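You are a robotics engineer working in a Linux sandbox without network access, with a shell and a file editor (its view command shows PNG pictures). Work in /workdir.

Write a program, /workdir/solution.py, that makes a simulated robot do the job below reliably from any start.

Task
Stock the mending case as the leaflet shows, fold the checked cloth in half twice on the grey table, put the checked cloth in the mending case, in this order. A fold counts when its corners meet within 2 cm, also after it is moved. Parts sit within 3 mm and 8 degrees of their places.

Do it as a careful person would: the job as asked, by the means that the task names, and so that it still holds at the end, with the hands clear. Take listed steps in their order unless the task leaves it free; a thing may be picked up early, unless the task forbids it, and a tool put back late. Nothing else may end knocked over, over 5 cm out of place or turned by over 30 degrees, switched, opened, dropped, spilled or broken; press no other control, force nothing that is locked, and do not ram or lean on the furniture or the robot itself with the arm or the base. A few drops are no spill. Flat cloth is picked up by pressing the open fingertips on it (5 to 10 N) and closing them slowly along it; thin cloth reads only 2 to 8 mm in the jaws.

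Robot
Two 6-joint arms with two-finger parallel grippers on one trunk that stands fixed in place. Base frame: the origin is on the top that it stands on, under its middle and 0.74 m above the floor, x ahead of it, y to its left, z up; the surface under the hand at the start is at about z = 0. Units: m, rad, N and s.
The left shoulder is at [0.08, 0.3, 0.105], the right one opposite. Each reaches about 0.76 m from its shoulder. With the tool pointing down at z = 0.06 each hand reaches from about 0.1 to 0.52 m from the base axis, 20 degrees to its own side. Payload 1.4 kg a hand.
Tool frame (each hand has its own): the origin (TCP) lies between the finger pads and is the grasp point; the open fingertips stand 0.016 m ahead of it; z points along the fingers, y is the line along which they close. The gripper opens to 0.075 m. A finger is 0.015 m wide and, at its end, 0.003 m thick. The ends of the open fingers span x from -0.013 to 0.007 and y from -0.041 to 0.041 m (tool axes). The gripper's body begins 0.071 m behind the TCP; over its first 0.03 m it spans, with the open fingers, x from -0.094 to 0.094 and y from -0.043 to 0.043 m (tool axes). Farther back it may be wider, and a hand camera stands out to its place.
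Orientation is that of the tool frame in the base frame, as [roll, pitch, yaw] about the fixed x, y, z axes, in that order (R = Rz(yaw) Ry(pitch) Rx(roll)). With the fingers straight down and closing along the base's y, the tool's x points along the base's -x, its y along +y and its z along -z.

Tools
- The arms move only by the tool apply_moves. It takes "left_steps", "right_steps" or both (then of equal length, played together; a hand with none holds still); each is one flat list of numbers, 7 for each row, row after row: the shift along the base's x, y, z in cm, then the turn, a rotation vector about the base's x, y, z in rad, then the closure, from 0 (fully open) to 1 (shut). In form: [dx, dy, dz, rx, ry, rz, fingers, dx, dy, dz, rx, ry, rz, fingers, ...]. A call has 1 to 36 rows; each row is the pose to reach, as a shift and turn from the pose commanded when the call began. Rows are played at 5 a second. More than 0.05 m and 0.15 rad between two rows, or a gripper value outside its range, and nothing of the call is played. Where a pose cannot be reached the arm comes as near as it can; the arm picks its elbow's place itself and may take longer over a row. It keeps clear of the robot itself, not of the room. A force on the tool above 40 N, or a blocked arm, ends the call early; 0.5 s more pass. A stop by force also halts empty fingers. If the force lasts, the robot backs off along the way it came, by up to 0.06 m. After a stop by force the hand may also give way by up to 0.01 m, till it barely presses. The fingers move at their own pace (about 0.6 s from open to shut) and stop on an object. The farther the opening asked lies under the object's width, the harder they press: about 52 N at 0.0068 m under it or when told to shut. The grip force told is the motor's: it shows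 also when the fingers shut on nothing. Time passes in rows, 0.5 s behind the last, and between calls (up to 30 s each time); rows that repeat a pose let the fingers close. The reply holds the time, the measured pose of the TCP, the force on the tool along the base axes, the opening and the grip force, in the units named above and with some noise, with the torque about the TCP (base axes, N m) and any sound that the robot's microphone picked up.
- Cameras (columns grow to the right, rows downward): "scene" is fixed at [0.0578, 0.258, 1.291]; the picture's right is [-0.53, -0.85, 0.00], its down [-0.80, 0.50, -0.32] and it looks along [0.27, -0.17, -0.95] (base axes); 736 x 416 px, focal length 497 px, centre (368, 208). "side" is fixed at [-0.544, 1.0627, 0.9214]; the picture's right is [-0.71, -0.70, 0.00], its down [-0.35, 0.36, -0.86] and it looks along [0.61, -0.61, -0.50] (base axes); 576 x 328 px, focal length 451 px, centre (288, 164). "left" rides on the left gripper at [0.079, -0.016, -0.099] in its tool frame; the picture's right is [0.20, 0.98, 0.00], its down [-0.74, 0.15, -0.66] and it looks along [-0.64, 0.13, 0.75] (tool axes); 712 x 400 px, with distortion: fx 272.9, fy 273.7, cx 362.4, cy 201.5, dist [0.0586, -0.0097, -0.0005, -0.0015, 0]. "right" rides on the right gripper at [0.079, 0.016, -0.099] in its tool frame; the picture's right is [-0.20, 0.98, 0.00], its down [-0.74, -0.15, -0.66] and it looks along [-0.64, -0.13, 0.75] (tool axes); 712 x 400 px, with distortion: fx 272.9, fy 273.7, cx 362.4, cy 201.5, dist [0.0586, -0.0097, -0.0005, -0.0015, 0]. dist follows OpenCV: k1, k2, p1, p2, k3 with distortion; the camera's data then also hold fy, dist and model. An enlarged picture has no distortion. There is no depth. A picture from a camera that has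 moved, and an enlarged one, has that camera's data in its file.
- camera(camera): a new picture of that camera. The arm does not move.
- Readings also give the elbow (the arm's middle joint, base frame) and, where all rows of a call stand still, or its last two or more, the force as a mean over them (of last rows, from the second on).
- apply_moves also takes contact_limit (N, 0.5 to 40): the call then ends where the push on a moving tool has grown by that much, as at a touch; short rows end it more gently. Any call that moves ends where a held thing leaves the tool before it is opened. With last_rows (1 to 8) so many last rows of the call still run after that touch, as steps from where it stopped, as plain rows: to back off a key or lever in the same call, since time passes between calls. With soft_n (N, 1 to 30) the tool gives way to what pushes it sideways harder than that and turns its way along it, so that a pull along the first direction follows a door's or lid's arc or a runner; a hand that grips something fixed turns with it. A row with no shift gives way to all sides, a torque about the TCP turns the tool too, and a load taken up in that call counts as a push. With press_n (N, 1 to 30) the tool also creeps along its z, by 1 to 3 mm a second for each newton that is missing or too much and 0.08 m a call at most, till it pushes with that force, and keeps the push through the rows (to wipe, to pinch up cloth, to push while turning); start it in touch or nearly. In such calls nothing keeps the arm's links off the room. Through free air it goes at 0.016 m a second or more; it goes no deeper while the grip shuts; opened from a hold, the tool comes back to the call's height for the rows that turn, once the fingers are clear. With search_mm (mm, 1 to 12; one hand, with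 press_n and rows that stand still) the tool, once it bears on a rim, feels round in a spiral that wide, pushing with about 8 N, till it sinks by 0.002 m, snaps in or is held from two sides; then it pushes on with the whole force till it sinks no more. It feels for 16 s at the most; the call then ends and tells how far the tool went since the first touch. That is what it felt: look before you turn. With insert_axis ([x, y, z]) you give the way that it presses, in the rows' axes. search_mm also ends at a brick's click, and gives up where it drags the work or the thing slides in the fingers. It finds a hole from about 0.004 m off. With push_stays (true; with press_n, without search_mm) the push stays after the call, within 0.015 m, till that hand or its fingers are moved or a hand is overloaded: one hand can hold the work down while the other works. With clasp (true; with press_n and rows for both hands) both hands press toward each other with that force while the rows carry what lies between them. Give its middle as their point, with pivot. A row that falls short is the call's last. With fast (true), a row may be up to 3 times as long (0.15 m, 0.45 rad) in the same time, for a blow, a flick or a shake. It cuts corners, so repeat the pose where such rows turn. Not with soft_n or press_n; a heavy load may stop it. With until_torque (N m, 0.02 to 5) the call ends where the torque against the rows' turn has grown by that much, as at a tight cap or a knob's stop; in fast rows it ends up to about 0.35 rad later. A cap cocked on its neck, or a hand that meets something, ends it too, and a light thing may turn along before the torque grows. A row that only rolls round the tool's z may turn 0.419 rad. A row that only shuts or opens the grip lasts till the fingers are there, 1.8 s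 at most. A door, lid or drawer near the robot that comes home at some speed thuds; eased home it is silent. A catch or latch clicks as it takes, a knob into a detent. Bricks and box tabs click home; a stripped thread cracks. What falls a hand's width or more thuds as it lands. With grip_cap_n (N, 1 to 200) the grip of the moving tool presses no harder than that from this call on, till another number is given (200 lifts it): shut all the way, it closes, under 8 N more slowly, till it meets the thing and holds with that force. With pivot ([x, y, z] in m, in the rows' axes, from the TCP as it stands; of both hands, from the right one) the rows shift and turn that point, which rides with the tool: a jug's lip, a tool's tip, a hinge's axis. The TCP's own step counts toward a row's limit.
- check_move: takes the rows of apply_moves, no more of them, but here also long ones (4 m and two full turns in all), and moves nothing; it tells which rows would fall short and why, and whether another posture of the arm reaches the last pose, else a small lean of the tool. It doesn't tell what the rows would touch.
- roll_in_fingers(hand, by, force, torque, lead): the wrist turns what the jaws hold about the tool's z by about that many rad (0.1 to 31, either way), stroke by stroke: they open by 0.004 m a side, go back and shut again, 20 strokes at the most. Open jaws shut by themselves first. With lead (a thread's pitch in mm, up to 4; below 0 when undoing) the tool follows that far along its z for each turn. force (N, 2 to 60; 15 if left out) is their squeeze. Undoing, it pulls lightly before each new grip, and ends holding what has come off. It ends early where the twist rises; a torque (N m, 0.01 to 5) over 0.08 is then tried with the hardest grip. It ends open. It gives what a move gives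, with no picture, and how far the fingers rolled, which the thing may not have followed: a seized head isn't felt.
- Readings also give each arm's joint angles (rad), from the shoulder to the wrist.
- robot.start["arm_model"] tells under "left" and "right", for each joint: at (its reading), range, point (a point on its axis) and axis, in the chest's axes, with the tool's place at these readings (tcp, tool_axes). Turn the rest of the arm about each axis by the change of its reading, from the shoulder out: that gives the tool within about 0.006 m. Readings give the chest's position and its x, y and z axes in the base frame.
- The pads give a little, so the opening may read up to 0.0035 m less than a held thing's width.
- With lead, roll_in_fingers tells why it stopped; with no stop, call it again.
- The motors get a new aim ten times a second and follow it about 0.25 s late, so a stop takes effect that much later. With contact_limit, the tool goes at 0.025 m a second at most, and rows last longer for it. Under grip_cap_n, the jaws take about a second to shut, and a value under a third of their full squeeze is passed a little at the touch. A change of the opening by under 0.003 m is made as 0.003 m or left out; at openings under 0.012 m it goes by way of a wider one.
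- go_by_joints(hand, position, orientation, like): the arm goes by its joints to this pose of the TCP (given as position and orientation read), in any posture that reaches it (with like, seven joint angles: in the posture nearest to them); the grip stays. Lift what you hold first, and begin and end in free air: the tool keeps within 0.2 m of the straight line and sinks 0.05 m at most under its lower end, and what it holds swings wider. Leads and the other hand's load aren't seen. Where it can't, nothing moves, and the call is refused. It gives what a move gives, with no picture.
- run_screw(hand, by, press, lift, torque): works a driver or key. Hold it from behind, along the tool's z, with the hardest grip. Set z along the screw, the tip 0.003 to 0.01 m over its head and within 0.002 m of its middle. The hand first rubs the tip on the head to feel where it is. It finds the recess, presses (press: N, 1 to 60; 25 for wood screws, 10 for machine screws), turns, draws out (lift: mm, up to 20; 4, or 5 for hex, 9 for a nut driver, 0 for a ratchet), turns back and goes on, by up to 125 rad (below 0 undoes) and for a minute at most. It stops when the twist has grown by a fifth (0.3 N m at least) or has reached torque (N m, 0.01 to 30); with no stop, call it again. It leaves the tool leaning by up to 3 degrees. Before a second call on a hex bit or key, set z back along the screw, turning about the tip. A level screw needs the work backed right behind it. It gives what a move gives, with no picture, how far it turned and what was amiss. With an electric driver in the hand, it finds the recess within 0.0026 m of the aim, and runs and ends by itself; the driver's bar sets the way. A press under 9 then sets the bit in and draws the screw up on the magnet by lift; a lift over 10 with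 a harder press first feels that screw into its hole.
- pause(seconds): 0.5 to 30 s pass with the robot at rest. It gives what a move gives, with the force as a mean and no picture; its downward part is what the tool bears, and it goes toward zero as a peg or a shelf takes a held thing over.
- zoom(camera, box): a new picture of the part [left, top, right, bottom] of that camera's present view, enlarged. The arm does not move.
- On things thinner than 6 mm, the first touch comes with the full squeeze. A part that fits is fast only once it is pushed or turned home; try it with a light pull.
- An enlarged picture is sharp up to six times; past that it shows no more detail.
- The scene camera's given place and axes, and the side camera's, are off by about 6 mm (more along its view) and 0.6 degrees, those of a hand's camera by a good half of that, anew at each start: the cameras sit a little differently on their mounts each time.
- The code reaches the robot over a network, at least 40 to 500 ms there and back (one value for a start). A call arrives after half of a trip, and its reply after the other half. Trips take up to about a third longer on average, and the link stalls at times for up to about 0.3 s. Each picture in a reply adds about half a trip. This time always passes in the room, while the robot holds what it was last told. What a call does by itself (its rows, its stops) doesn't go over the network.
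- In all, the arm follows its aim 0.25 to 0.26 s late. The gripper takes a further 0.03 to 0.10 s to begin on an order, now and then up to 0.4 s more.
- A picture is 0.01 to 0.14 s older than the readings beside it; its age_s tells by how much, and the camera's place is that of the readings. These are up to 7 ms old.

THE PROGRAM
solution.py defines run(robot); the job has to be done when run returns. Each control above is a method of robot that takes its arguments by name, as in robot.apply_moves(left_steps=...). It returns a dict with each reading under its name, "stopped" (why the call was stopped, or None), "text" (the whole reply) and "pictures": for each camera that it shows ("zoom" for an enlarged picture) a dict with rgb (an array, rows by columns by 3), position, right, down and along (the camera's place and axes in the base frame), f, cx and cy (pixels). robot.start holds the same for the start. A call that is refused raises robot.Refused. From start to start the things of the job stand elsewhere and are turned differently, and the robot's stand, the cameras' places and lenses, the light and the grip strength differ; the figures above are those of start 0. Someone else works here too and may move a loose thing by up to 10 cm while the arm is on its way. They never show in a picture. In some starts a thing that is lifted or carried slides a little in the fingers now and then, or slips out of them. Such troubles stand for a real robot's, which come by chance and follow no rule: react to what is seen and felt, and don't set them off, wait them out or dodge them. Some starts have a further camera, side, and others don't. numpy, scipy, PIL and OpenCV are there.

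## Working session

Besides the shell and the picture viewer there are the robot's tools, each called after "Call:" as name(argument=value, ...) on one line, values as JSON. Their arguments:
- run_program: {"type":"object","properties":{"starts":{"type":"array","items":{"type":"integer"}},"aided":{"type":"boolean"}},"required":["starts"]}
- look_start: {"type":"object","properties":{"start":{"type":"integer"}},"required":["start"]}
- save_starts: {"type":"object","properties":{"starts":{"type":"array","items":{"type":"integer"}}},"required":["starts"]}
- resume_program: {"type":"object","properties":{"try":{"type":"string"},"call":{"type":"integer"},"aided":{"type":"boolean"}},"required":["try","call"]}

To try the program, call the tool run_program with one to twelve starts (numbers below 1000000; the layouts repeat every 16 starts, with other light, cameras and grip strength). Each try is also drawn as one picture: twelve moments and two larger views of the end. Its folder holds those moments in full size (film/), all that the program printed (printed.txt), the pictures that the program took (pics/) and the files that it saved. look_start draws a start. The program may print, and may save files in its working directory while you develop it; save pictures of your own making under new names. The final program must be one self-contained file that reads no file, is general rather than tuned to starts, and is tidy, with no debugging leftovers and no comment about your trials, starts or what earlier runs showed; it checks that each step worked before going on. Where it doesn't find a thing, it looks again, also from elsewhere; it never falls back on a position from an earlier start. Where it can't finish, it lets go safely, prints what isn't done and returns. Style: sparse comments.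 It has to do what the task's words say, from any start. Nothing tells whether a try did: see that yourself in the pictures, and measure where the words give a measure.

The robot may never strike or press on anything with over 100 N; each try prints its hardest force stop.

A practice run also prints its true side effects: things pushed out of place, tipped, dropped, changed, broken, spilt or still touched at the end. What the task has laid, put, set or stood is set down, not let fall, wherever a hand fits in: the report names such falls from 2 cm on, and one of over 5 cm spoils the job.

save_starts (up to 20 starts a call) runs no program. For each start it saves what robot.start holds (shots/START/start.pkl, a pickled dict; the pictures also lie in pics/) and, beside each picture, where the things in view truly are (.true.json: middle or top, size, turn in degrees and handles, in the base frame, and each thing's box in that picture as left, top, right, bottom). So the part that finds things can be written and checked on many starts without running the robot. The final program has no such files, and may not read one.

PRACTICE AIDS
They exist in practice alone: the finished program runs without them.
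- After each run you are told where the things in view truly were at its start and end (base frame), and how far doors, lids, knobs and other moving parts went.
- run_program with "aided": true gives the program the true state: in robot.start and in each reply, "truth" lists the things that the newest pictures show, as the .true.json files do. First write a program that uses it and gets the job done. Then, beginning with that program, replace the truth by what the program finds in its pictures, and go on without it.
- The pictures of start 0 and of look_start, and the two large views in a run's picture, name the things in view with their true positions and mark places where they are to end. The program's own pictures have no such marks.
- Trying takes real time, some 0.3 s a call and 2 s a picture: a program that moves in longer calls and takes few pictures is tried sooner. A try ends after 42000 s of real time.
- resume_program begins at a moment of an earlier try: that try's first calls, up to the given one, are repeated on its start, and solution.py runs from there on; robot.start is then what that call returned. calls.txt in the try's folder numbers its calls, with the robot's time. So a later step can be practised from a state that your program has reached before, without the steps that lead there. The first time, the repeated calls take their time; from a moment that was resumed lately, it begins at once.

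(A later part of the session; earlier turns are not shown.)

View /workdir/v/a.png

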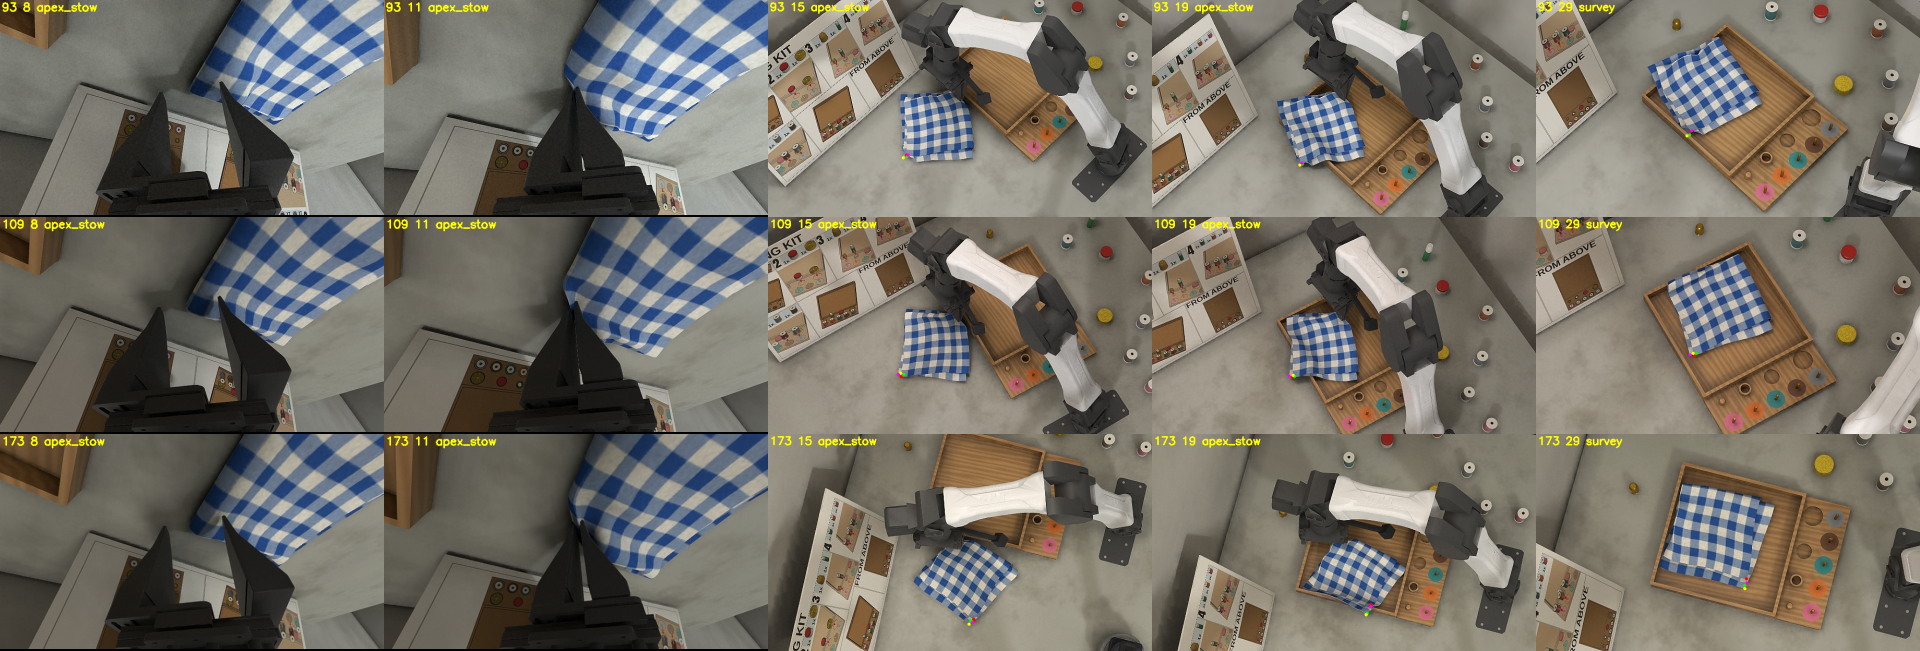

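```bash
cd /workdir; cat > t.py <<'E'
import numpy as np
def sim(path,x0=0,L=.155):
    p=np.array([.085+x0,.19]); w=p+L*np.array([-.707,.707]); near=[]
    for t in path:
        for s in np.linspace(p,t,30)[1:]:
            d=(w-s)/np.linalg.norm(w-s); w=s+L*d; c=s+.12*d; n=c+.12*np.array([-d[1],d[0]]); near.append(n)
        p=np.array(t)
    near=np.array(near); f=c-.12*np.array([-d[1],d[0]])
    print(x0,'angle',round(np.degrees(np.arctan2(-d[0],d[1]))),'centre',c.round(3),'far',f.round(3),'near',near[-1].round(3),'x at tube/thimble/pot',[near[np.argmin(abs(near[:,1]-y)),0].round(3) for y in (.09,.042,-.016)])
for path in ([(.02,.11),(0,.03),(.04,-.04),(.087,-.087)],[(.01,.11),(-.01,0),(0,-.07),(.04,-.1),(.09,-.09)],[(.01,.11),(0,0),(-.01,-.06),(.02,-.11),(.06,-.11),(.095,-.09)],[(.02,.11),(0,0),(-.03,-.05),(-.01,-.1),(.05,-.11),(.095,-.09)]):
    for x0 in (-.02,0,.02): sim(path,x0)
    print()
E
python3 t.py; cat src/3_room.py
```

```text
-0.02 angle 25 centre [0.037 0.022] far [0.146 0.072] near [-0.072 -0.028] x at tube/thimble/pot [np.float64(-0.118), np.float64(-0.104), np.float64(-0.079)]
0 angle 23 centre [0.04  0.023] far [0.15  0.071] near [-0.071 -0.024] x at tube/thimble/pot [np.float64(-0.112), np.float64(-0.099), np.float64(-0.074)]
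0.02 angle 22 centre [0.042 0.024] far [0.154 0.069] near [-0.069 -0.02 ] x at tube/thimble/pot [np.float64(-0.106), np.float64(-0.095), np.float64(-0.071)]

-0.02 angle 35 centre [0.022 0.009] far [0.121 0.077] near [-0.077 -0.059] x at tube/thimble/pot [np.float64(-0.132), np.float64(-0.128), np.float64(-0.11)]
0 angle 33 centre [0.024 0.01 ] far [0.125 0.076] near [-0.076 -0.055] x at tube/thimble/pot [np.float64(-0.127), np.float64(-0.124), np.float64(-0.106)]
0.02 angle 32 centre [0.027 0.012] far [0.128 0.075] near [-0.075 -0.052] x at tube/thimble/pot [np.float64(-0.122), np.float64(-0.12), np.float64(-0.103)]

-0.02 angle 38 centre [0.021 0.004] far [0.115 0.079] near [-0.074 -0.07 ] x at tube/thimble/pot [np.float64(-0.129), np.float64(-0.128), np.float64(-0.116)]
0 angle 37 centre [0.023 0.006] far [0.119 0.078] near [-0.073 -0.066] x at tube/thimble/pot [np.float64(-0.124), np.float64(-0.123), np.float64(-0.112)]
0.02 angle 36 centre [0.025 0.008] far [0.123 0.077] near [-0.072 -0.062] x at tube/thimble/pot [np.float64(-0.119), np.float64(-0.12), np.float64(-0.108)]

-0.02 angle 40 centre [0.018 0.002] far [0.11  0.079] near [-0.074 -0.075] x at tube/thimble/pot [np.float64(-0.132), np.float64(-0.134), np.float64(-0.121)]
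0 angle 39 centre [0.02  0.004] far [0.114 0.079] near [-0.074 -0.071] x at tube/thimble/pot [np.float64(-0.128), np.float64(-0.13), np.float64(-0.117)]
0.02 angle 37 centre [0.022 0.005] far [0.118 0.078] near [-0.073 -0.067] x at tube/thimble/pot [np.float64(-0.124), np.float64(-0.126), np.float64(-0.112)]



# --------------------------------------------------------------- obstacles

def box_distance(points, low, high):
    beyond = np.maximum(np.subtract(low, points), points - high)
    return norm(np.maximum(beyond, 0)) + np.minimum(beyond.max(-1), 0)


def rod_distance(points, foot, axis, radius, length):
    along = (points - foot) @ axis
    aside = np.sqrt(np.maximum(((points - foot) ** 2).sum(-1) - along ** 2, 0)) - radius
    beyond = np.maximum(-along, along - length)
    return (np.hypot(np.maximum(aside, 0), np.maximum(beyond, 0))
            + np.minimum(np.maximum(aside, beyond), 0))


def body_distance(points):
    """Distance to the robot's fixed parts."""
    near = [rod_distance(points, np.array([-.015, 0, 0]), Z, .05, .1),
            rod_distance(points, np.array([-.015, 0, .05]), unit(Z - .15 * X), .04, .9)]
    near += [box_distance(points - flat(place(root)), [-.036, -.1, 0], [.036, .1, .075]) for root in ROOTS.values()]
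    return np.min(near, 0)


def self_clearance(side, joints, balls):
    """Room between a hand and the robot's body, its own shoulder and its upper arm."""
    frames = links(ROOTS[side], joints)
    shoulder = ROOTS[side] @ pose(0 * Z, rot(np.outer(joints[:, 0], Z)))
    points = [apply(frame, balls[:, :3]) for frame in
              (frames[3], inverse(shoulder) @ frames[3], inverse(frames[0]) @ frames[3])]
    near = [body_distance(points[0]),
            box_distance(points[1], [-.04, -.03, -.03], [.06, .03, .027]),
            box_distance(points[2], [-.044, -.026, -.03], [.044, .026, .264])]
    return (np.min(near, 0) - balls[:, 3]).min(-1)


def case_distance(points):
    """Distance to the case, for points in its frame."""
    mirrored = np.stack([points[..., 0], abs(points[..., 1]), points[..., 2]], -1)
    boxes = [([CASE_FRONT, -1, 0], [TRAY_FRONT, CASE_SIDE, BOARD]),
             ([TRAY_FRONT, -1, 0], [CASE_BACK, CASE_SIDE, TRAY_FLOOR]),
             ([TRAY_FRONT, -1, 0], [TRAY_FRONT + WALL, CASE_SIDE, WALL_TOP]),
             ([CASE_BACK - WALL, -1, 0], [CASE_BACK, CASE_SIDE, WALL_TOP]),
             ([TRAY_FRONT, CASE_SIDE - WALL, 0], [CASE_BACK, CASE_SIDE, WALL_TOP])]
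    radii = {'needle tube': .0115, 'thimble': .007, **dict.fromkeys(THREADS, .003)}
    return np.min([box_distance(mirrored, *box) for box in boxes]
                  + [rod_distance(points, flat(np.array(SEATS[name][:3])), Z, radius, SEATS[name][2])
                     for name, radius in radii.items()], 0)


TABLE_HALF = np.array([.4, .6, 0])
LEAFLET = np.array([[0, .21, 0], [0, -.21, 0], [.098, -.21, .285], [.098, .21, .285]])


def best_fitting(merit, *stages):
    """Grid search for x, y and yaw, each stage round the best of the one before."""
    best = np.zeros(3)
    for axes in stages:
        states = best + grid(*axes)
        merits = np.concatenate([merit(planar(some)) for some in np.array_split(states, 20)])
        best = states[merits.argmax()]
    return planar(best), merits.max()


def find_table(view):
    points, tangents = border(rectangle(-TABLE_HALF[0], TABLE_HALF[0], TABLE_HALF[1], 0), 50)

    def merit(frames):
        agreement, shown = alignment(view, apply(frames, points), tangents)
        return (agreement * shown).mean(1)
    return best_fitting(merit, (np.arange(.15, .4, .005), span(.26, .005), [0]),
                        (span(.006, .002), span(.006, .002), span(.015, .005)))


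def find_leaflet(view):
    points, tangents = border(LEAFLET, 14)
    inward = unit(np.cross(np.cross(tangents, LEAFLET.mean(0) - points), tangents))
    light = np.log(view.soft.mean(2) + 10)
    drawings = grid([.3], np.linspace(-.17, .17, 9), np.linspace(.04, .2, 5))
    drawings[:, 0] = drawings[:, 2] * LEAFLET[2, 0] / LEAFLET[2, 2]

    def merit(frames):
        inner, outer = (view.project(apply(frames, points + k * inward)) for k in (.004, -.008))
        step = np.clip((lookup(light, inner) - lookup(light, outer)) / .2, -1, 1)
        drawn = lookup(view.colour('wood') * view.free, view.project(apply(frames, drawings))).mean(1)
        return (step * view.shows(outer)).mean(1) + np.minimum(drawn, .25)
    return best_fitting(merit, (np.arange(.4, .7, .007), span(.6, .012), span(.3, .04)),
                        (span(.008, .002), span(.012, .002), span(.04, .01)))


class Room:
    """What stands where, as far as it has been seen."""

    def __init__(self):
        self.table = self.leaflet = self.case = None
        self.parts = []

    def on_table(self, points, margin=0.):
        return (abs(apply(inverse(self.table), points)) < TABLE_HALF - margin)[..., :2].all(-1)

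    def far_distance(self, points):
        """Distance to the leaflet and to the walls that may stand behind and beside the table."""
        local = apply(inverse(self.table), points)
        walls = np.minimum(TABLE_HALF[0] - local[..., 0], TABLE_HALF[1] + .04 - abs(local[..., 1]))
        if self.leaflet is None:
            return walls
        local = apply(inverse(self.leaflet), points)
        slope = unit(LEAFLET[2] - LEAFLET[1])
        local[..., 0] = local[..., 0] * slope[2] - local[..., 2] * slope[0]
        return np.minimum(walls, box_distance(local, [0, -.21, -1], [.15, .21, .29]))

    def distance(self, points, without=None):
        near = self.far_distance(points)
        low = points[..., 2] < .12
        things = [part.distance(points[low]) for part in self.parts if part is not without]
        if self.case is not None:
            things.append(case_distance(apply(inverse(self.case), points[low])))
        near[low] = np.min([near[low]] + things, 0)
        return near

    def in_sight(self, part, eyes):
        """From which places nothing stands before the part."""
        rays = part.middle + unit(eyes - part.middle)[:, None] * np.arange(.02, .16, .01)[:, None]
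        return np.minimum(self.distance(rays, part), body_distance(rays)).min(1) > .008

    def free_spots(self, step):
        spots = apply(self.table, grid(span(TABLE_HALF[0], step), span(TABLE_HALF[1], step), [0]))
        near = [self.far_distance(spots), body_distance(spots), case_distance(apply(inverse(self.case), spots))]
        return spots[np.min(near, 0) > .002]
```

```bash
cd /workdir && cat src/4_parts.py src/6_stock.py x/stock.py
```

```text
# --------------------------------------------------------------- the parts

NEAR, FAR, FLANK = range(3)
ALWAYS, TOP_SEEN, TOP_HIDDEN, FOOT_SEEN = range(4)


class Shape:
    """A round part: its outline and coloured patches as a camera sees them (sizes given in mm)."""

    def __init__(self, radius, height, width, reach, arcs, flanks, patches):
        self.radius, self.height, self.width, self.reach = np.array([radius, height, width, reach]) / 1e3
        rows = [(r, z, share, kind, when, 0, step) for r, z, kind, when, step in arcs
                for share in np.linspace(-.88, .88, 4 + int(r))]
        rows += [(r, z, side, FLANK, ALWAYS, (r1 - r0) / (z1 - z0), 0) for r0, z0, r1, z1 in flanks
                 for r, z in np.linspace([r0, z0], [r1, z1], 3 + int((z1 - z0) / 3)) for side in (1, -1)]
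        self.edge = np.array(rows) / [1e3, 1e3, 1, 1, 1, 1, 1]
        self.args = arcs, flanks, patches  #D
        self.colours = [colour for colour, *_ in patches]
        self.patch = np.array([(r / 1e3, z / 1e3, share, kind, when, 0, i)
                               for i, (_, r, heights, kind, when) in enumerate(patches)
                               for z in heights for share in (-.55, 0, .55)])

    def lay_out(self, rows, foot, axis, eye):
        """Points, tangents and visibility of rows for each guess of foot and axis."""
        foot, axis = foot[:, None], axis[:, None]
        r, z, share, kind, when, slope = rows.T[:6]
        above = ((eye - foot) * axis).sum(-1)
        aside = eye - foot - above[..., None] * axis
        limit = np.arccos(np.minimum(r / norm(aside), 1))
        angle = np.where(kind == FAR, PI + share * (PI - limit), share * limit)[..., None]
        facing = unit(aside)
        sideways = np.cross(axis, facing)
        cosine, sine = np.cos(angle), np.sin(angle)
        out = cosine * facing + sine * sideways
        tangents = np.where((kind == FLANK)[:, None], axis + slope[:, None] * out,
                            cosine * sideways - sine * facing)
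        top = above > self.height + .1 * norm(aside)
        shown = ((when == ALWAYS) | (when == TOP_SEEN) & top | (when == TOP_HIDDEN) & ~top
                 | (when == FOOT_SEEN) & (above < 0))
        return foot + r[:, None] * out + z[:, None] * axis, tangents, shown


def spool(thread):
    return Shape(12.6, 34, 24.5, 14,
                 [(12.25, 33.85, FAR, TOP_SEEN, 0), (11.95, 33.9, NEAR, TOP_SEEN, 1),
                  (12, 33.9, NEAR, TOP_HIDDEN, 0), (3.3, 34, NEAR, TOP_SEEN, 1), (3.3, 34, FAR, TOP_SEEN, 1),
                  (12.5, 31.7, NEAR, ALWAYS, -1), (11.4, 2.9, NEAR, ALWAYS, 1),
                  (12.6, 1.9, NEAR, ALWAYS, 0), (12.2, 0, FAR, FOOT_SEEN, 0)],
                 [(11.6, 6, 11.7, 26)],
                 [(thread, 11.7, (7, 14, 21), NEAR, ALWAYS), ('white', 8.5, (34,), FAR, TOP_SEEN)])


SHAPES = {thread: spool(thread) for thread in THREADS}
SHAPES['pin pot'] = Shape(
    14.6, 26, 29, 12,
    [(14.5, 25.3, FAR, TOP_SEEN, 0), (13.55, 26.1, NEAR, TOP_SEEN, 1), (13.6, 26, NEAR, TOP_HIDDEN, 0),
     (14.55, 18.15, NEAR, ALWAYS, 0), (13.85, 1, NEAR, ALWAYS, 0), (13.5, .3, FAR, FOOT_SEEN, 0)],
    [(13.95, 3, 14.05, 14), (14.6, 20, 14.6, 24)],
    [('red', 14.5, (22,), NEAR, ALWAYS), ('red', 10, (26,), FAR, TOP_SEEN),
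     ('clear', 14, (5, 11), NEAR, ALWAYS)])
SHAPES['tape measure'] = Shape(
    18, 16, 36, 8.5,
    [(17.75, 15.6, FAR, TOP_SEEN, 0), (16.85, 16.1, NEAR, TOP_SEEN, 1), (17.2, 16, NEAR, TOP_HIDDEN, 0),
     (17.75, .9, NEAR, ALWAYS, 0), (17.5, .3, FAR, FOOT_SEEN, 0)],
    [(17.95, 2, 17.95, 14)],
    [('yellow', 18, (4, 11), NEAR, ALWAYS), ('yellow', 13, (16,), FAR, TOP_SEEN)])
SHAPES['thimble'] = Shape(
    9.1, 22, 17, 12,
    [(9, .3, NEAR, ALWAYS, 0), (9, .2, FAR, FOOT_SEEN, 0), (5, 22.3, FAR, TOP_SEEN, 0),
     (4.95, 22.3, NEAR, ALWAYS, 0)],
    [(8.65, 4, 8.2, 15)],
    [('gold', 8.3, (4, 10, 16), NEAR, ALWAYS), ('gold', 3, (22,), FAR, TOP_SEEN)])
SHAPES['needle tube'] = Shape(
    8.1, 61.5, 16, 30,
    [(6.5, 61.6, FAR, TOP_SEEN, 0), (6.55, 61.6, NEAR, TOP_SEEN, 1), (6.6, 61.6, NEAR, TOP_HIDDEN, 0),
     (8, 42.15, NEAR, ALWAYS, -1), (7.6, 0, NEAR, ALWAYS, 0), (7.45, 0, FAR, FOOT_SEEN, 0)],
    [(7.85, 3, 8, 40), (8.05, 45, 8.05, 58)],
    [('green', 7.9, (6, 17, 28, 38), NEAR, ALWAYS), ('clear', 8, (49, 56), NEAR, ALWAYS)])


class Part:
    """A part with the middle of its foot and its axis."""

    def __init__(self, name, foot, axis=Z, merit=1.):
        self.name, self.shape, self.foot, self.axis, self.merit = name, SHAPES[name], foot, axis, merit
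        self.known = False
    def __repr__(self): return f'{self.name}{np.round(self.foot * 1000, 1)}{np.round(self.axis, 2)}{self.merit:.2f}'  #D

    @property
    def middle(self):
        return self.foot + self.axis * self.shape.height / 2

    def moved(self, frame):
        return Part(self.name, apply(frame, self.foot), frame[:3, :3] @ self.axis, self.merit)

    def distance(self, points):
        return rod_distance(points, self.foot, self.axis, self.shape.radius, self.shape.height)

    def balls(self):
        """Small balls round the part's side."""
        side = unit(np.cross(self.axis, X if abs(self.axis[0]) < .7 else Y))
        rim = ring(0 * Z, self.shape.radius - .002, 8)[0][:, :2] @ [side, np.cross(self.axis, side)]
        return np.array([[*self.foot + self.axis * height + out, .002] for out in rim
                         for height in np.linspace(.002, self.shape.height - .002, 3)])

    def hides(self, points, eye):
        rays = points[:, None] + unit(eye - points)[:, None] * np.arange(0, .13, .003)[:, None]
        return self.distance(rays).min(1) < .002

    def outline(self, eye):
        points, tangents, shown = self.shape.lay_out(self.shape.edge, self.foot[None], self.axis[None], eye)
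        return points[0], tangents[0], shown[0]


def colour_merit(view, shape, feet, axes):
    points, _, shown = shape.lay_out(shape.patch, feet, axes, view.eye)
    pixels = view.project(points)
    merit = 1.
    for i, colour in enumerate(shape.colours):
        group = shape.patch[:, 6] == i
        share = (lookup(view.colour(colour) * view.free, pixels[:, group])).mean(1)
        merit = merit * np.where(shown[:, group].any(1), .3 + .7 * share if i else share, .85)
    return merit


def part_merit(view, shape, feet, axes):
    points, tangents, shown = shape.lay_out(shape.edge[::2], feet, axes, view.eye)
    agreement, in_view = alignment(view, points, tangents)
    outline = (agreement * (shown & in_view)).sum(1) / shown.sum(1)
    return outline * np.sqrt(colour_merit(view, shape, feet, axes))


def best_guess(view, name, feet, axes):
    axes = np.broadcast_to(axes, feet.shape)
    merit = part_merit(view, SHAPES[name], feet, axes)
    best = merit.argmax()
    return Part(name, feet[best], axes[best], merit[best])


def find_standing(view, name, spots, tries=12):
    """Upright parts of this kind near any of the spots on the table."""
    shape = SHAPES[name]
    spots = spots[view.shows(view.project(spots + shape.height / 2 * Z))]
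    if not len(spots):
        return []
    merit = colour_merit(view, shape, spots, np.broadcast_to(Z, spots.shape))
    if name in THREADS:
        light = np.log(view.soft.mean(2) + 10)
        tops = spots + shape.height * Z
        rim = lookup(light, view.project(tops[:, None] + ring(0 * Z, .008, 6)[0]))
        merit *= np.clip(.15 + 4 * (rim.min(1) - lookup(light, view.project(tops))), .05, 1)
    found = []
    while len(found) < tries and merit.max() > .03:
        spot = spots[merit.argmax()]
        merit[norm(spots - spot) < .012] = 0
        found.append(best_guess(view, name, spot + grid(span(.005, .001), span(.005, .001), [0]), Z))
    return [part for part in found if part.merit > .2]


def fit_part(view, part, depth_doubt, tilt_doubt, reach=.002):
    """The part fitted to its edges, with the share of them that fit as its merit."""
    ray = unit(part.middle - view.eye)

    def changed(change):
        axis = unit(part.axis + np.cross(change[3:], part.axis))
        return Part(part.name, part.middle + change[:3] - axis * part.shape.height / 2, axis)

    change = np.zeros(6)
    for reach in (reach, .0015, .0008, .0005):
        points, tangents, shown = changed(change).outline(view.eye)
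        steps = np.outer(part.shape.edge[:, 6], np.ones(3))
        found, pixels, across = view.edges(points[shown], tangents[shown], reach, steps[shown])
        noise = max(.5, reach * view.scale(part.middle) / 4)
        used = np.flatnonzero(shown)[found]

        def misses(change):
            miss = ((view.project(changed(change).outline(view.eye)[0][used]) - pixels) * across).sum(1)
            return np.r_[np.sign(miss) * np.sqrt(np.log1p((miss / noise) ** 2)),
                         change[:3] / .02, change[:3] @ ray / depth_doubt, change[3:] / tilt_doubt]
        fit = least_squares(misses, change, x_scale=[.001] * 3 + [.03] * 3, max_nfev=15)
        change = fit.x
    fitted = changed(change)
    fitted.merit = (abs(fit.fun[:-7]) < 1.2).sum() / max(view.shows(view.project(points[shown])).sum(), .6 * shown.sum())
    return fitted


def distinct(parts):
    """The best of the guesses that share a place."""
    kept = []
    for part in sorted(parts, key=lambda part: -part.merit):
        if all(norm(part.middle - other.middle) > .017 for other in kept):
            kept.append(part)
    return kept


# ---------------------------------------------------------------- stocking

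ORDER = ('pin pot', 'tape measure', 'thimble', 'needle tube', 'teal', 'orange', 'pink', 'grey', 'brown')
PINCH = np.array([0, 0, .009])


def around(part, spare):
    return part.middle + grid(*[[-1, 1]] * 3) * (abs(part.axis) * part.shape.height / 2 + part.shape.radius * .7 + spare)


class Stocker:
    """Finds the parts and sets them into the case with the right hand."""

    def __init__(self, rig):
        self.rig, self.room, self.arm = rig, rig.room, rig.right
        self.spots = self.room.free_spots(.003)
        self.unseen = np.ones(len(self.spots))
        self.searches = self.failures = 0

    def detect(self, view, spots, names=ORDER):
        view = view.reduced(2500 / np.median(view.scale(spots))) if len(spots) else view
        return distinct([part for name in names for part in find_standing(view, name, spots, 5)])

    def note(self, view, within=np.inf):
        """Add what is new in the view to the room."""
        near = (norm(self.spots - view.eye) < within) & view.shows(view.project(self.spots + .02 * Z))
        self.unseen[near] *= .2
        for part in self.detect(view, self.spots[near]):
            if part.merit > .42 and not any(old.distance(part.middle) < .012 or old.hides(part.middle[None], view.eye)
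                                            for old in self.room.parts):
                self.room.parts.append(part)
                dev('noted', part)  #D

    def search(self):
        """Look where least has been seen, in turn with the scene camera and with the hand."""
        arm = self.arm
        interest = self.unseen * np.exp(-(norm(self.spots - apply(self.room.case, [.1, -.18, 0])) / .45) ** 4)
        sample = self.rig.random.choice(self.spots, 300, p=interest / interest.sum())
        if self.searches % 3 == 0:
            arm.stand_aside(sample)
            for x in (-.08, .25):
                self.note(self.rig.look(apply(self.room.case, [x, -.16, 0] + grid([-.19, .19], [-.22, .22], [0]))))
        else:
            tools = np.concatenate([arm.viewpoints(spot, (.24, .34), 25, .03) for spot in sample[:30]])
            tools = tools[tools[:, 2, 3] > .11]
            covered = arm.sees(tools, sample) & (norm(sample - place(tools @ arm.mount)[:, None]) < .4)
            arm.go_to_any(tools[np.argsort(-covered.sum(1))])
            self.note(arm.look(), .5)
        self.searches += 1

    def inspect(self, part):
        """Name a part from a close and slanting view, or strike it off."""
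        arm = self.arm
        tools = arm.viewpoints(part.middle, (.19, .3), 600)
        tools = tools[tools[:, 2, 3] > .1]
        eyes = place(tools @ arm.mount)
        steepness = np.maximum(unit(eyes - part.middle)[:, 2] - .8, 0)
        arm.go_to_any(tools[np.argsort(arm.effort(tools) + 40 * steepness - 6 * self.room.in_sight(part, eyes))])
        self.room.parts.remove(part)
        found = self.detect(arm.look(around(part, .025)), part.foot * [1, 1, 0] + grid(span(.018, .003), span(.018, .003), [0]))
        dev('inspected', part, found)  #D
        if found and found[0].merit > .5:
            for old in self.room.parts:
                old.known &= old.name != found[0].name
            self.room.parts[:] = [old for old in self.room.parts if norm(old.middle - found[0].middle) > .017]
            self.room.parts.append(found[0])
            found[0].known = True

    def find(self, name):
        def likelihood(part):
            return part.merit + (part.name == name) + 2 * (part.name in THREADS and name in THREADS or part.name == name)

        last_search = self.searches + 9
        for _ in range(40):
            for part in self.room.parts:
                if part.known and part.name == name:
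                    return part
            doubtful = [part for part in self.room.parts if not part.known and likelihood(part) > 2]
            if doubtful:
                self.inspect(max(doubtful, key=likelihood))
            elif self.searches < last_search:
                self.search()
        raise Trouble('it was not found')

    def seat(self, name, mouth=False):
        x, y, top, bottom = SEATS[name]
        return apply(self.room.case, [x, y, top if mouth else bottom])

    def holds(self, part, leans, spare, without=None):
        """Tool poses that hold an upright part, with their leans and costs, the cheapest first."""
        arm = self.arm
        turns, leans = grid(span(2, .1), leans).T
        matrices = hand_down(heading(arm.outward(part.foot)) + turns, leans)
        tools = pose(part.foot + (part.shape.reach + TIP - PINCH[2]) * Z - matrices @ PINCH, matrices)
        room = np.min([arm.clearance(each, part.shape.width + spare, without=without)
                       for each in (tools, backed(tools, .025), backed(tools, .05), shifted(tools, .04 * Z))], 0)
        costs = 2 * abs(leans - .1) + .4 * abs(turns) + .02 / np.clip(room, 1e-4, .012)
        order = [i for i in np.argsort(costs) if room[i] > .001]
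        return tools[order], leans[order], costs[order]

    def choose_grasp(self, part):
        """A grasp and its opening; if possible one in which the part can go straight to its seat."""
        all_leans = np.arange(-.5, .81, .1)
        _, leans, costs = self.holds(Part(part.name, self.seat(part.name)), all_leans, .008, part)
        seat_costs = dict(zip(leans[::-1], costs[::-1]))
        options = [(cost + seat_costs.get(lean, 50) + .02 / spare, tool, spare)
                   for spare in (.028, .016) for tool, lean, cost in zip(*self.holds(part, all_leans, spare, part))]
        if not options:
            raise Trouble('it cannot be reached')
        cost, tool, spare = min(options, key=lambda option: option[0] + self.failures * self.rig.random.uniform(0, 4))
        dev('grasp', cost, backward(self.arm.root, tool), 'lean', np.arccos(-tool[2, 2]), spare)  #D
        return tool, part.shape.width + spare

    def sight(self, part, reach):
        """The upright part as the hand camera sees it now; it is struck off if it has gone."""
        view = self.arm.look(around(part, reach + .006))
        rough = view.reduced(2500 / view.scale(part.middle))
        guess = best_guess(rough, part.name, part.foot + grid(span(reach, .002), span(reach, .002), span(.006, .006)), part.axis)
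        guess = best_guess(rough, part.name, guess.foot + grid(*[span(.004, .001)] * 3), part.axis)
        fitted = fit_part(view, guess, .005, .002) if guess.merit > .2 else guess
        dev('sighted', part, guess, fitted)  #D
        if fitted.merit < .35:
            self.room.parts.remove(part)
            self.lose(part)
            raise Trouble('it is no longer where it was')
        shift, part.foot = fitted.foot - part.foot, fitted.foot
        return shift

    def pick(self, part):
        arm = self.arm
        grasp, opening = self.choose_grasp(part)
        arm.set_opening(opening)
        arm.travel(backed(grasp, .05))
        self.note(arm.look(), .28)
        grasp = shifted(grasp, self.sight(part, .016))
        if arm.clearance([grasp], without=part)[0] < -.004:
            raise Trouble('something is in the way')
        arm.glide(backed(grasp, .045))
        arm.settle(grasp, .01)
        for _ in range(3):
            grasp = shifted(grasp, self.sight(part, .008))
            miss = apply(inverse(grasp) @ arm.tool, PINCH) - PINCH
            dev('grasp miss', miss * 1000)  #D
            if (abs(miss) < .002).all():
                break
            arm.settle(shifted(arm.goal, -grasp[:3, :3] @ miss))
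        arm.set_opening(part.shape.width - .002, 5, grip_cap_n=25)
        arm.set_opening(0, 1)
        if abs(arm.gap - part.shape.width + .001) > .005:
            raise Trouble('the fingers did not close on it')
        self.room.parts.remove(part)
        arm.held = part.moved(inverse(arm.tool))
        arm.held.foot[1] = 0
        self.check_hold()
        arm.glide(shifted(arm.goal, .022 * Z), .008)

    def check_hold(self):
        """Measure how the part sits in the fingers."""
        arm, held = self.arm, self.arm.held
        if arm.gap < held.shape.width - .006:
            raise Trouble('it slipped out of the fingers')
        view = arm.look(around(held.moved(arm.tool), .008))
        fitted = fit_part(view, held.moved(arm.tool), 3e-5, .001)
        if fitted.merit < .62:
            dev('not as held', fitted.moved(inverse(arm.tool)))  #D
            slides = grid(span(.012, .0015), span(.6, .075), span(.018, .0015))
            axes = rot(slides * Y) @ held.axis
            feet = held.middle + slides * [1, 0, 1] - axes * held.shape.height / 2
            guess = best_guess(view.reduced(2000 / view.scale(fitted.middle)), held.name, apply(arm.tool, feet),
                               axes @ arm.tool[:3, :3].T)
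            slid = max((fit_part(view, each, .0003, .02) for each in (fitted, guess)), key=lambda part: part.merit)
            if slid.merit > fitted.merit + .12:
                fitted = slid
        dev('held', fitted.moved(inverse(arm.tool)), level=1 if norm(fitted.foot - held.moved(arm.tool).foot) > .0004 else 2)  #D
        if fitted.merit < .3:
            raise Trouble('it is not seen in the fingers')
        arm.held = fitted.moved(inverse(arm.tool))

    def see_case(self, last):
        """The case's frame as the arm has it in its present posture."""
        arm = self.arm
        view, held = arm.look(), [arm.held.moved(arm.tool)] if arm.held else []
        for doubt in (.002, .005) if last is not self.room.case else (.004, .0015):
            camera = fit_case(view, last, doubt, self.room.parts + held)
            if camera is not None:
                return view.frame @ inverse(camera)
        dev('NO CASE FIT')  #D
        return last

    def held_in_case(self, case):
        """The held part in the case's frame, and that frame seen anew."""
        self.check_hold()
        case = self.see_case(case)
        part = self.arm.held.moved(inverse(case) @ self.arm.tool)
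        dev('in case', part, 'off', (part.foot - SEATS[part.name][:3]) * 1000, 'drift', (apply(case, SEATS[part.name][:3]) - self.seat(part.name, True)) * 1000)  #D
        return part, case

    def standing_poses(self, foot):
        """Tool poses that stand the held part there, the best first, and the room round them."""
        arm, held = self.arm, self.arm.held
        turns = span(2, .1)
        matrices = hand_down(heading(arm.outward(foot)) + turns, np.arctan2(-held.axis[0], -held.axis[2]))
        tools = pose(foot - matrices @ held.foot, matrices)
        room = np.min([arm.clearance(each, held.shape.width + .008)
                       for each in (tools, backed(tools, .025), backed(tools, .05), shifted(tools, .04 * Z))], 0)
        order = [i for i in np.argsort(.4 * abs(turns) + .02 / np.clip(room, 1e-4, .012)) if room[i] > -.001]
        return tools[order], room[order]

    def insert(self):
        arm, name = self.arm, self.arm.held.name
        x, y, top, bottom = SEATS[name]
        arm.go_to_any(shifted(self.standing_poses(self.seat(name))[0], (top - bottom + .016) * Z))
        part, case = self.held_in_case(self.room.case)
        for _ in range(3):
            upright = rot(case[:3, :3] @ np.cross(part.axis, Z))
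            hover = pose(apply(case, [x, y, top + .004]), upright) @ pose(-apply(case, part.foot)) @ arm.tool
            if arm.clearance([hover, shifted(hover, (bottom - top - .004) * Z)]).min() < -.003:
                raise Trouble('it has turned in the fingers')
            arm.settle(hover)
            part, case = self.held_in_case(case)
            if part.axis[2] > np.cos(.035):
                break
        hover = shifted(hover, case[:3, :3] @ ([x, y, top + .003] - part.foot))
        for attempt in range(12):
            arm.settle(hover)
            arm.quiver(line(hover, shifted(hover, -.0085 * Z), rows=10), 1.15)
            part, case = self.held_in_case(case)
            if part.foot[2] < top - .003:
                break
            if part.axis[2] < np.cos(.12) or norm(part.foot - [x, y, top]) > .008:
                raise Trouble('it has slid in the fingers')
            eye = apply(inverse(case), place(arm.tool @ arm.mount))
            on_rim = eye + (part.foot - eye) * (top - .0003 - eye[2]) / (part.foot[2] - eye[2])
            scatter = rot(2.4 * attempt * Z) @ X * .0005 * np.sqrt(max(attempt - 1, 0))
            hover = shifted(hover, case[:3, :3] @ flat([x, y, top] - on_rim + scatter) * .8)
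            dev('on rim', (on_rim - [x, y, top]) * 1000)  #D
        else:
            raise Trouble('it does not go in')
        dev('PECKS', name, attempt + 1)  #D
        for _ in range(3):
            arm.quiver(line(arm.goal, shifted(arm.goal, (bottom - .004 - part.foot[2]) * Z), .002, rows=6), 1.1)
            part, case = self.held_in_case(case)
            if part.foot[2] < bottom + .0015:
                break
        arm.glide(shifted(arm.goal, (arm.tool[2, 3] - arm.goal[2, 3]) * Z))
        self.check_seat(self.release(), case)

    def check_seat(self, part, case):
        case = self.see_case(case)
        view = self.arm.look(around(part, .008))
        view.frame = self.room.case @ inverse(case) @ view.frame
        seen = fit_part(view, Part(part.name, self.seat(part.name)), .0001, .02)
        dev('SEATED', seen, (seen.foot - self.seat(part.name)) * 1000)  #D
        if seen.merit < .4 or norm(seen.foot - self.seat(part.name)) > .0017 or seen.axis[2] < np.cos(.1):
            raise Trouble('it does not sit in its place')
        part.foot, part.axis = self.seat(part.name), Z

    def release(self):
        arm, part = self.arm, self.arm.held.moved(self.arm.tool)
        arm.held, part.known = None, True
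        self.room.parts.append(part)
        arm.set_opening(part.shape.width + .01, 3)
        arm.withdraw()
        if norm(place(arm.goal) - place(arm.tool)) > .009:
            arm.retake_aim()
        return part

    def set_aside(self):
        """Stand the held part on a free spot within easy reach, to take it anew."""
        arm, room = self.arm, self.room
        spots = self.spots[(self.unseen < .3) & (apply(inverse(room.case), self.spots)[:, 1] < .06)]
        spots = np.vstack([spots[::23], apply(room.case, TRAY_MIDDLE + grid(span(.06, .03), span(.06, .03), [0]))])
        ease = (np.minimum(room.distance(spots + .03 * Z), .06) - .5 * abs(norm(spots - flat(place(arm.root))) - .3)
                - .1 * norm(spots - place(arm.tool)) + room.on_table(spots, .05))
        for spot in spots[np.argsort(-ease)[:150:5]]:
            tools, clear = self.standing_poses(spot)
            if len(tools) and clear[0] > .002:
                dev('ASIDE', spot)  #D
                arm.go_to_any(shifted(tools, .02 * Z))
                self.check_hold()
                height = arm.held.moved(arm.tool).balls()[:, 2].min() - .002 - spot[2]
                arm.quiver(line(arm.goal, shifted(arm.tool, -(height + .003) * Z), .002), 1)
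                return self.release()
        raise Trouble('there is no room to set it down')

    def recover(self):
        """Get the hand free and empty after a step that did not work."""
        arm = self.arm
        if norm(place(arm.goal) - place(arm.tool)) > .009 or arm.aim is arm.read_pose:
            arm.retake_aim()
        if arm.held is not None and arm.gap > .006:
            arm.glide(arm.raised(arm.goal, .03), .008)
            with suppress(Trouble):
                self.check_hold()
            self.set_aside()
            return
        if arm.held is not None:
            self.lose(arm.held.moved(arm.tool))
            arm.held = None
        if arm.tool[2, 3] < .07:
            arm.set_opening(min(arm.gap + .012, OPEN))
            arm.withdraw()

    def lose(self, part):
        dev('LOST', part)  #D
        self.unseen[norm(self.spots - part.foot) < .13], self.searches = 1, 0

    def stock(self, name):
        for self.failures in range(7):
            try:
                if self.failures:
                    self.recover()
                self.pick(self.find(name))
                return self.insert()
            except Trouble as trouble:
                reason = str(trouble)
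                dev('TROUBLE', name, reason)  #D
        raise Trouble(f'{name}: {reason}')

    def stock_all(self):
        while len(self.room.parts) < len(ORDER) and self.searches < 5:
            self.search()
        for name in ORDER:
            save_state(self, self.rig, name[:4].strip())  #D
            self.stock(name)
def run(robot):
    try:
        rig=Rig(robot); learn_room(rig); st=Stocker(rig)
        st.stock_all()
        rig.right.stand_aside(apply(rig.room.case,rectangle(-.02,.06,.1,0))); rig.look(apply(rig.room.case,rectangle(-.03,.08,.12,.02)))
        save_state(st,rig,'stocked')
    except Exception: dev('CRASH',traceback.format_exc()[-700:])
```

```bash
cd /workdir && cp src/7_cloth.py old/7_cloth_v6.py && grep -n "TRAY_\|^WALL\|CASE_SIDE" src/2_vision.py | head -8 && cat > e.py <<'E'
from ed import *
f='7_cloth.py'
sub(f,"""    def points(self, spare=0.):""","""    def folds(self, play=.04, filled=.78):
        \"\"\"How often the cloth is folded in half; None if its outline fits no such folds.\"\"\"
        halved = self.size < .75 * CLOTH
        return halved.sum() if self.filled > filled and (abs(self.size - CLOTH / (1 + halved)) < play).all() else None

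    def points(self, spare=0.):""")
sub(f,"""    points = apply(room.table, grid(along_x, along_y, [0])).reshape(len(along_x), -1, 3)""","""    points = room.grounded(apply(room.table, grid(along_x, along_y, [0]))).reshape(len(along_x), -1, 3)""")
sub(f,"""            tracks = {arm: apply(motions, [spot])[:, 0] for""","""            tracks = {arm: self.room.grounded(apply(motions, [spot])[:, 0]) for""")
sub(f,"area = self.sheet.points() + .005 * Z","area = self.sheet.points() + .012 * Z")
between(f,"    def pinch_fold(self",None,'''    def fold_twice(self):
        folds = self.survey().folds()
        while folds != 2:
            if folds is None:
                raise Trouble('the cloth does not lie flat and square')
            self.fold((FirstFold, SecondFold)[folds])
            if self.sheet.folds() != folds + 1:
                raise Trouble('a fold did not come out right')
            save_state(self, self.rig, f'fold{folds + 1}')  #D
            folds += 1

    def pinch_peak(self, arm, depth):
        """Take hold of the corner where both folds meet. Returns its frame, with x along the diagonal."""
        peak = min((edge @ pose(-width / 2 * Y, rot(PI / 4 * Z)) for edge, _, width in self.sheet.edges()),
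                   key=lambda corner: norm(place(corner) - self.peak))
        peak[:3, 3], opening = self.room.grounded(place(peak)), depth + .008
        arm.set_opening(opening)
        arm.travel(astride(arm, peak, depth, .05, opening))
        arm.settle(astride(arm, peak, depth, .025, opening))
        corner = find_corner([arm.look()], place(peak), *(peak[:3, :3] @ unit(X + side * Y) for side in (1, -1)))
        dev('NOTE peak', corner is not None and apply(inverse(peak), corner) * 1000)  #D
        arm.follow([arm.pressing(astride(arm, peak, depth, height, opening), share * T['force'])
                    for height, share in ((.014, 0), (.008, 0), (.004, .3), (.004, .7), (.004, 1), (.004, 1))])
        squeeze(self.rig, {arm: lambda gap: arm.pressing(
            astride(arm, peak, depth + min(opening - gap, T['lead']), .004, gap), T['force'])}, opening, 0, T['cap'])
        arm.look(); dev_cloth('shut')  #D
        with suppress(Stopped):
            self.rig.carry({arm: [shifted(arm.tool, height * Z) for height in (0, .035)]})
        dev('GAP', arm.gap * 1000); arm.look(); dev_cloth('lifted')  #D
        if arm.gap < .7 * LAYER:
            raise Trouble('the fingers did not catch the folded cloth')
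        return peak

    def draw_in(self, depth):
        """Tow the cloth over the side wall of the case, and swing it round so that it ends square to the tray."""
        rig, arm = self.rig, self.rig.right
        rig.left.stand_aside(grid(np.linspace(.1, .55, 8), np.linspace(-.4, .2, 12), [0]))
        peak = inverse(self.tray) @ self.pinch_peak(arm, depth)
        trailing, way = apply(peak, .15 * X), []
        for stop in [stop for stop in TOW_PATH[:-3] if stop[0] < peak[0, 3]] + TOW_PATH[-3:]:
            for spot in np.linspace(place(peak), stop, int(norm(stop - place(peak)) / .011) + 2)[1:]:
                peak = pose(spot, rot(heading(trailing - spot) * Z))
                trailing = apply(peak, .15 * X)
                way.append(self.tray @ peak @ at_tip([.025, 0, .043], hand_down(-PI / 2)))
        try:
            rig.carry({arm: way + [shifted(way[-1], self.tray[:3, :3] @ [.002, .012, -.03])]})
        finally:
            self.peak = tip(arm.tool)
        arm.look(); dev_cloth('laid'); dev('GAP', arm.gap * 1000)  #D
        arm.follow([shifted(arm.goal, gap / 4 * Z) for gap in (.012, .02, .03)], [.012, .02, .03])
        arm.withdraw()
        self.sheet.frame = self.tray

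    def overhang(self):
        return abs(apply(inverse(self.tray), self.sheet.points())[:, :2]).max() - (CASE_SIDE - WALL)

    def stow(self):
        if self.failures:
            self.survey()
        if self.peak is None:
            self.arrange(flat(apply(self.tray, .265 * X)), X, -Y, .025)
            self.peak = place(self.sheet.frame) + CLOTH / 4 * (X - Y)
            save_state(self, self.rig, 'slid')  #D
        if self.overhang() > .05:
            self.draw_in(.045 + .004 * self.failures)
            self.survey()
        for _ in range(3):
            dev('NOTE overhang', self.overhang() * 1000)  #D
            if self.overhang() < .002:
                return
            self.slide(flat(place(self.tray)), PI / 4 - (heading(self.sheet.frame[:3, 0]) + PI / 4) % (PI / 2))
            self.survey()
        if self.overhang() > .006:
            raise Trouble('the cloth does not lie inside the case')

    def recover(self):
        """Lower what the hands hold, open them and lift them clear."""
        for arm in self.rig.arms:
            arm.retake_aim()
        holding = [arm for arm in self.rig.arms if arm.opening < .002 and arm.gap > .7 * LAYER]
        if holding:
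            with suppress(Trouble):
                self.rig.carry({arm: [shifted(arm.goal, min(.02 - tip(arm.goal)[2], 0) * Z)] for arm in holding})
        for arm in self.rig.arms:
            if arm in holding or tip(arm.tool)[2] < .04:
                arm.set_opening(max(arm.gap, .03))
                arm.withdraw()

    def persist(self, step):
        for self.failures in range(4):
            try:
                return step()
            except Trouble as trouble:
                dev('TROUBLE', trouble, [(x.name, x.lineno) for x in traceback.extract_tb(trouble.__traceback__)])  #D
                reason = trouble
                self.recover()
        raise reason
''')
sub(f,"self.rig, self.room, self.sheet = rig, rig.room, None","self.rig, self.room, self.failures = rig, rig.room, 0\n        self.sheet = self.peak = None")
sub(f,"def astride(arm, edge, inward, height, gap=.01, step=LAYER):","TOW_PATH = [(.11, -.015, 0), (0, 0, 0), (-.055, .018, 0), (-.105, -.008, 0), (-.11, -.055, 0), (-.09, -.095, 0)]\n\n\ndef astride(arm, edge, inward, height, gap, step=.003):")
between(f,"T = dict(arc","\n\ndef squeeze","T = dict(arc=((.028, .06), (.011, .032), (.009, .03)), hang=.34, inset=.027, cap=25, deep=.033, sweep=.07, land=(-.021, -.021), side=.001, force=18, lead=.01)  #D\n")
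sub('3_room.py',"""    def far_distance(self""","""    def grounded(self, points):
        \"\"\"The points let down onto the table or the floor of the case.\"\"\"
        inside = (abs(apply(inverse(self.case), points) - TRAY_MIDDLE)[..., :2] < CASE_SIDE).all(-1)
        return flat(points) + np.multiply.outer(inside, TRAY_FLOOR * Z)

    def far_distance(self""")
E
python3 e.py; cat > src/8_run.py <<'E'


# ----------------------------------------------------------------- the job

def run(robot):
    rig = Rig(robot)
    ahead, faults = ['stock the case', 'fold the cloth twice', 'put the cloth in the case'], []
    try:
        learn_room(rig)
        faults += Stocker(rig).stock_all()
        ahead.pop(0)
        folder = Folder(rig)
        save_state(folder, rig, 'stocked')  #D
        for step in (folder.fold_twice, folder.stow):
            folder.persist(step)
            ahead.pop(0)
        if folder.sheet.folds(.025, .85) != 2:
            faults.append('the corners of the folded cloth may not meet within 2 cm')
    except Trouble as trouble:
        faults.append(f'{", ".join(ahead)} ({trouble})')
    dev('END', faults)  #D
    print('Not done: ' + '; '.join(faults) if faults else 'Done.')
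E
cat > x/c18.py <<'E'

def run(robot):
  try:
    n,rig=ready(robot); T.update(now=1,room=1); T.update(VAR.get(n,{})); dev('VAR',VAR.get(n)); virtual_parts(rig); f=Folder(rig)
    f.persist(f.fold_twice); f.persist(f.stow)
  except Exception as e: dev('CRASH',repr(e),[(x.name,x.lineno) for x in traceback.extract_tb(e.__traceback__)])
E
cat build.py bx.py; cat mock.py | head -70; ls rigs
```

```text
187:BOARD, WALL_TOP, TRAY_FLOOR = .011, .026, .005
188:CASE_FRONT, CASE_BACK, CASE_SIDE, TRAY_FRONT, WALL = -.023, .297, .117, .063, .006
189:TRAY_MIDDLE = np.array([.18, 0, TRAY_FLOOR])
213:    board, tray = rectangle(CASE_FRONT, .05, CASE_SIDE, BOARD), rectangle(TRAY_FRONT, CASE_BACK, CASE_SIDE, WALL_TOP)
"""build.py final | build.py [main.py [state.pkl]]"""
import glob,sys,re,base64,zlib
src=''.join(open(f).read() for f in sorted(glob.glob('/workdir/src/[0-9]*.py')))
if sys.argv[1:]==['final']:
    src=''.join(l for l in src.splitlines(True) if not l.rstrip().endswith('#D'))
else:
    src+=open('/workdir/src/dev_hooks.py').read()
    for f in sys.argv[1:]:
        if f.endswith('.pkl'): src+=f"\nimport base64,zlib\nSTATE=zlib.decompress(base64.b64decode({base64.b64encode(zlib.compress(open(f,'rb').read()))!r}))\n"
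        else: src+='\n'+open(f).read()
compile(src,'solution.py','exec')
open('/workdir/solution.py','w').write(src); print(src.count('\n'),'lines')
"""bx.py main.py... : build with start ids and saved calibrations"""
import sys,glob,pickle,subprocess,base64,zlib
ids={}
for f in glob.glob('shots/*/start.pkl'):
    p=pickle.load(open(f,'rb'))['pictures']['scene']; ids[round(p['f']+1000*p['position'][0]+777*p['position'][2],2)]=int(f.split('/')[1])
rigs={int(f.split('/')[1][:-4]):base64.b64encode(zlib.compress(open(f,'rb').read())) for f in glob.glob('rigs/*.pkl')}
open('x/_ids.py','w').write(f'''import base64,zlib
IDS={ids!r}
RIGS={rigs!r}
def start_id(robot):
    p=robot.start['pictures']['scene']; return IDS.get(round(p['f']+1000*p['position'][0]+777*p['position'][2],2))
def ready(robot):
    n=start_id(robot)
    if n in RIGS:
        rig=load_state(zlib.decompress(base64.b64decode(RIGS[n]))); rig.robot=robot; rig.reading=robot.start
        for a in rig.arms: a.take_reading(); a.aim=a.read_pose; a.opening=OPEN; a.retake_aim()
    else:
        rig=Rig(robot); learn_room(rig); save_state(rig,rig,'rig')
    return n,rig
''')
subprocess.run(['python3','build.py','x/_ids.py']+sys.argv[1:])
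"""mock.py starts...: dry-run the built solution.py's cloth main with ideal kinematics and vision"""
import sys,pickle,os,types,numpy as np
src=open('/workdir/solution.py').read()
for n in map(int,sys.argv[1:]):
    M=types.ModuleType('sol'); sys.modules['sol']=M; G=M.__dict__; exec(compile(src,'solution.py','exec'),G)
    start=pickle.load(open(f'/workdir/shots/{n}/start.pkl','rb')); os.makedirs('/tmp/mock',exist_ok=True); os.chdir('/tmp/mock')
    R=G['Rotation']; pose=G['pose']
    class Robot:
        class Refused(Exception): pass
        def __init__(s):
            s.start=start; s.r={k:v for k,v in start.items() if k!='pictures'}; s.r['text']=''; s.r['stopped']=None
        def apply_moves(s,**k):
            for h in ('left','right'):
                if h+'_steps' in k:
                    rows=np.array(k[h+'_steps']).reshape(-1,7); d=np.diff(np.vstack([np.zeros(7),rows]),axis=0)
                    assert len(rows)<=36 and np.isfinite(rows).all()
                    if np.linalg.norm(d[:,:3],axis=1).max()>5 or np.linalg.norm(d[:,3:6],axis=1).max()>.15: raise s.Refused('row too long')
                    l=rows[-1]; s.r[h+'_position']=np.array(s.r[h+'_position'])+l[:3]/100
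                    s.r[h+'_orientation']=(R.from_rotvec(l[3:6])*R.from_euler('xyz',s.r[h+'_orientation'])).as_euler('xyz'); s.r[h+'_finger_gap']=max(.075*(1-l[6]),.003)
            s.r['clock']+=len(rows)/5+.8; return dict(s.r)
        def check_move(s,**k): return dict(text='')
        def pause(s,**k): return dict(s.r)
        def camera(s,**k): return dict(s.r)
        def go_by_joints(s,**k): return dict(s.r)
    G['Arm'].look=lambda s,p=None:None; G['Rig'].look=lambda s,p=None:None
    G['find_corner']=lambda v,g,*a,**k:g; G['dev_now']=lambda *a:None; G['save_state']=lambda *a:None; G['true_corners']=lambda r:None
    def fs(views,room):
        f=sys._getframe(1).f_locals['self']
        return f.sheet or G['Sheet'](pose(G['apply'](room.case,[.1,.36,0]),G['rot'](.2*G['Z'])),[.34,.34],.93)
    G['find_sheet']=fs; G['cloth_evidence']=lambda v,p:np.ones(len(p))
    for f in ('left_behind',): G[f]=lambda *a:False
    G['run'](Robot()); print('==',n); os.system("grep -v '^[0-9]* [0-9]*s    ' log.txt | grep -E 'TIGHT|CRASH|slide|END|TROUBLE' | cut -c1-210")
0.pkl
109.pkl
125.pkl
13.pkl
141.pkl
157.pkl
173.pkl
189.pkl
2.pkl
29.pkl
45.pkl
6.pkl
61.pkl
77.pkl
9.pkl
93.pkl
```

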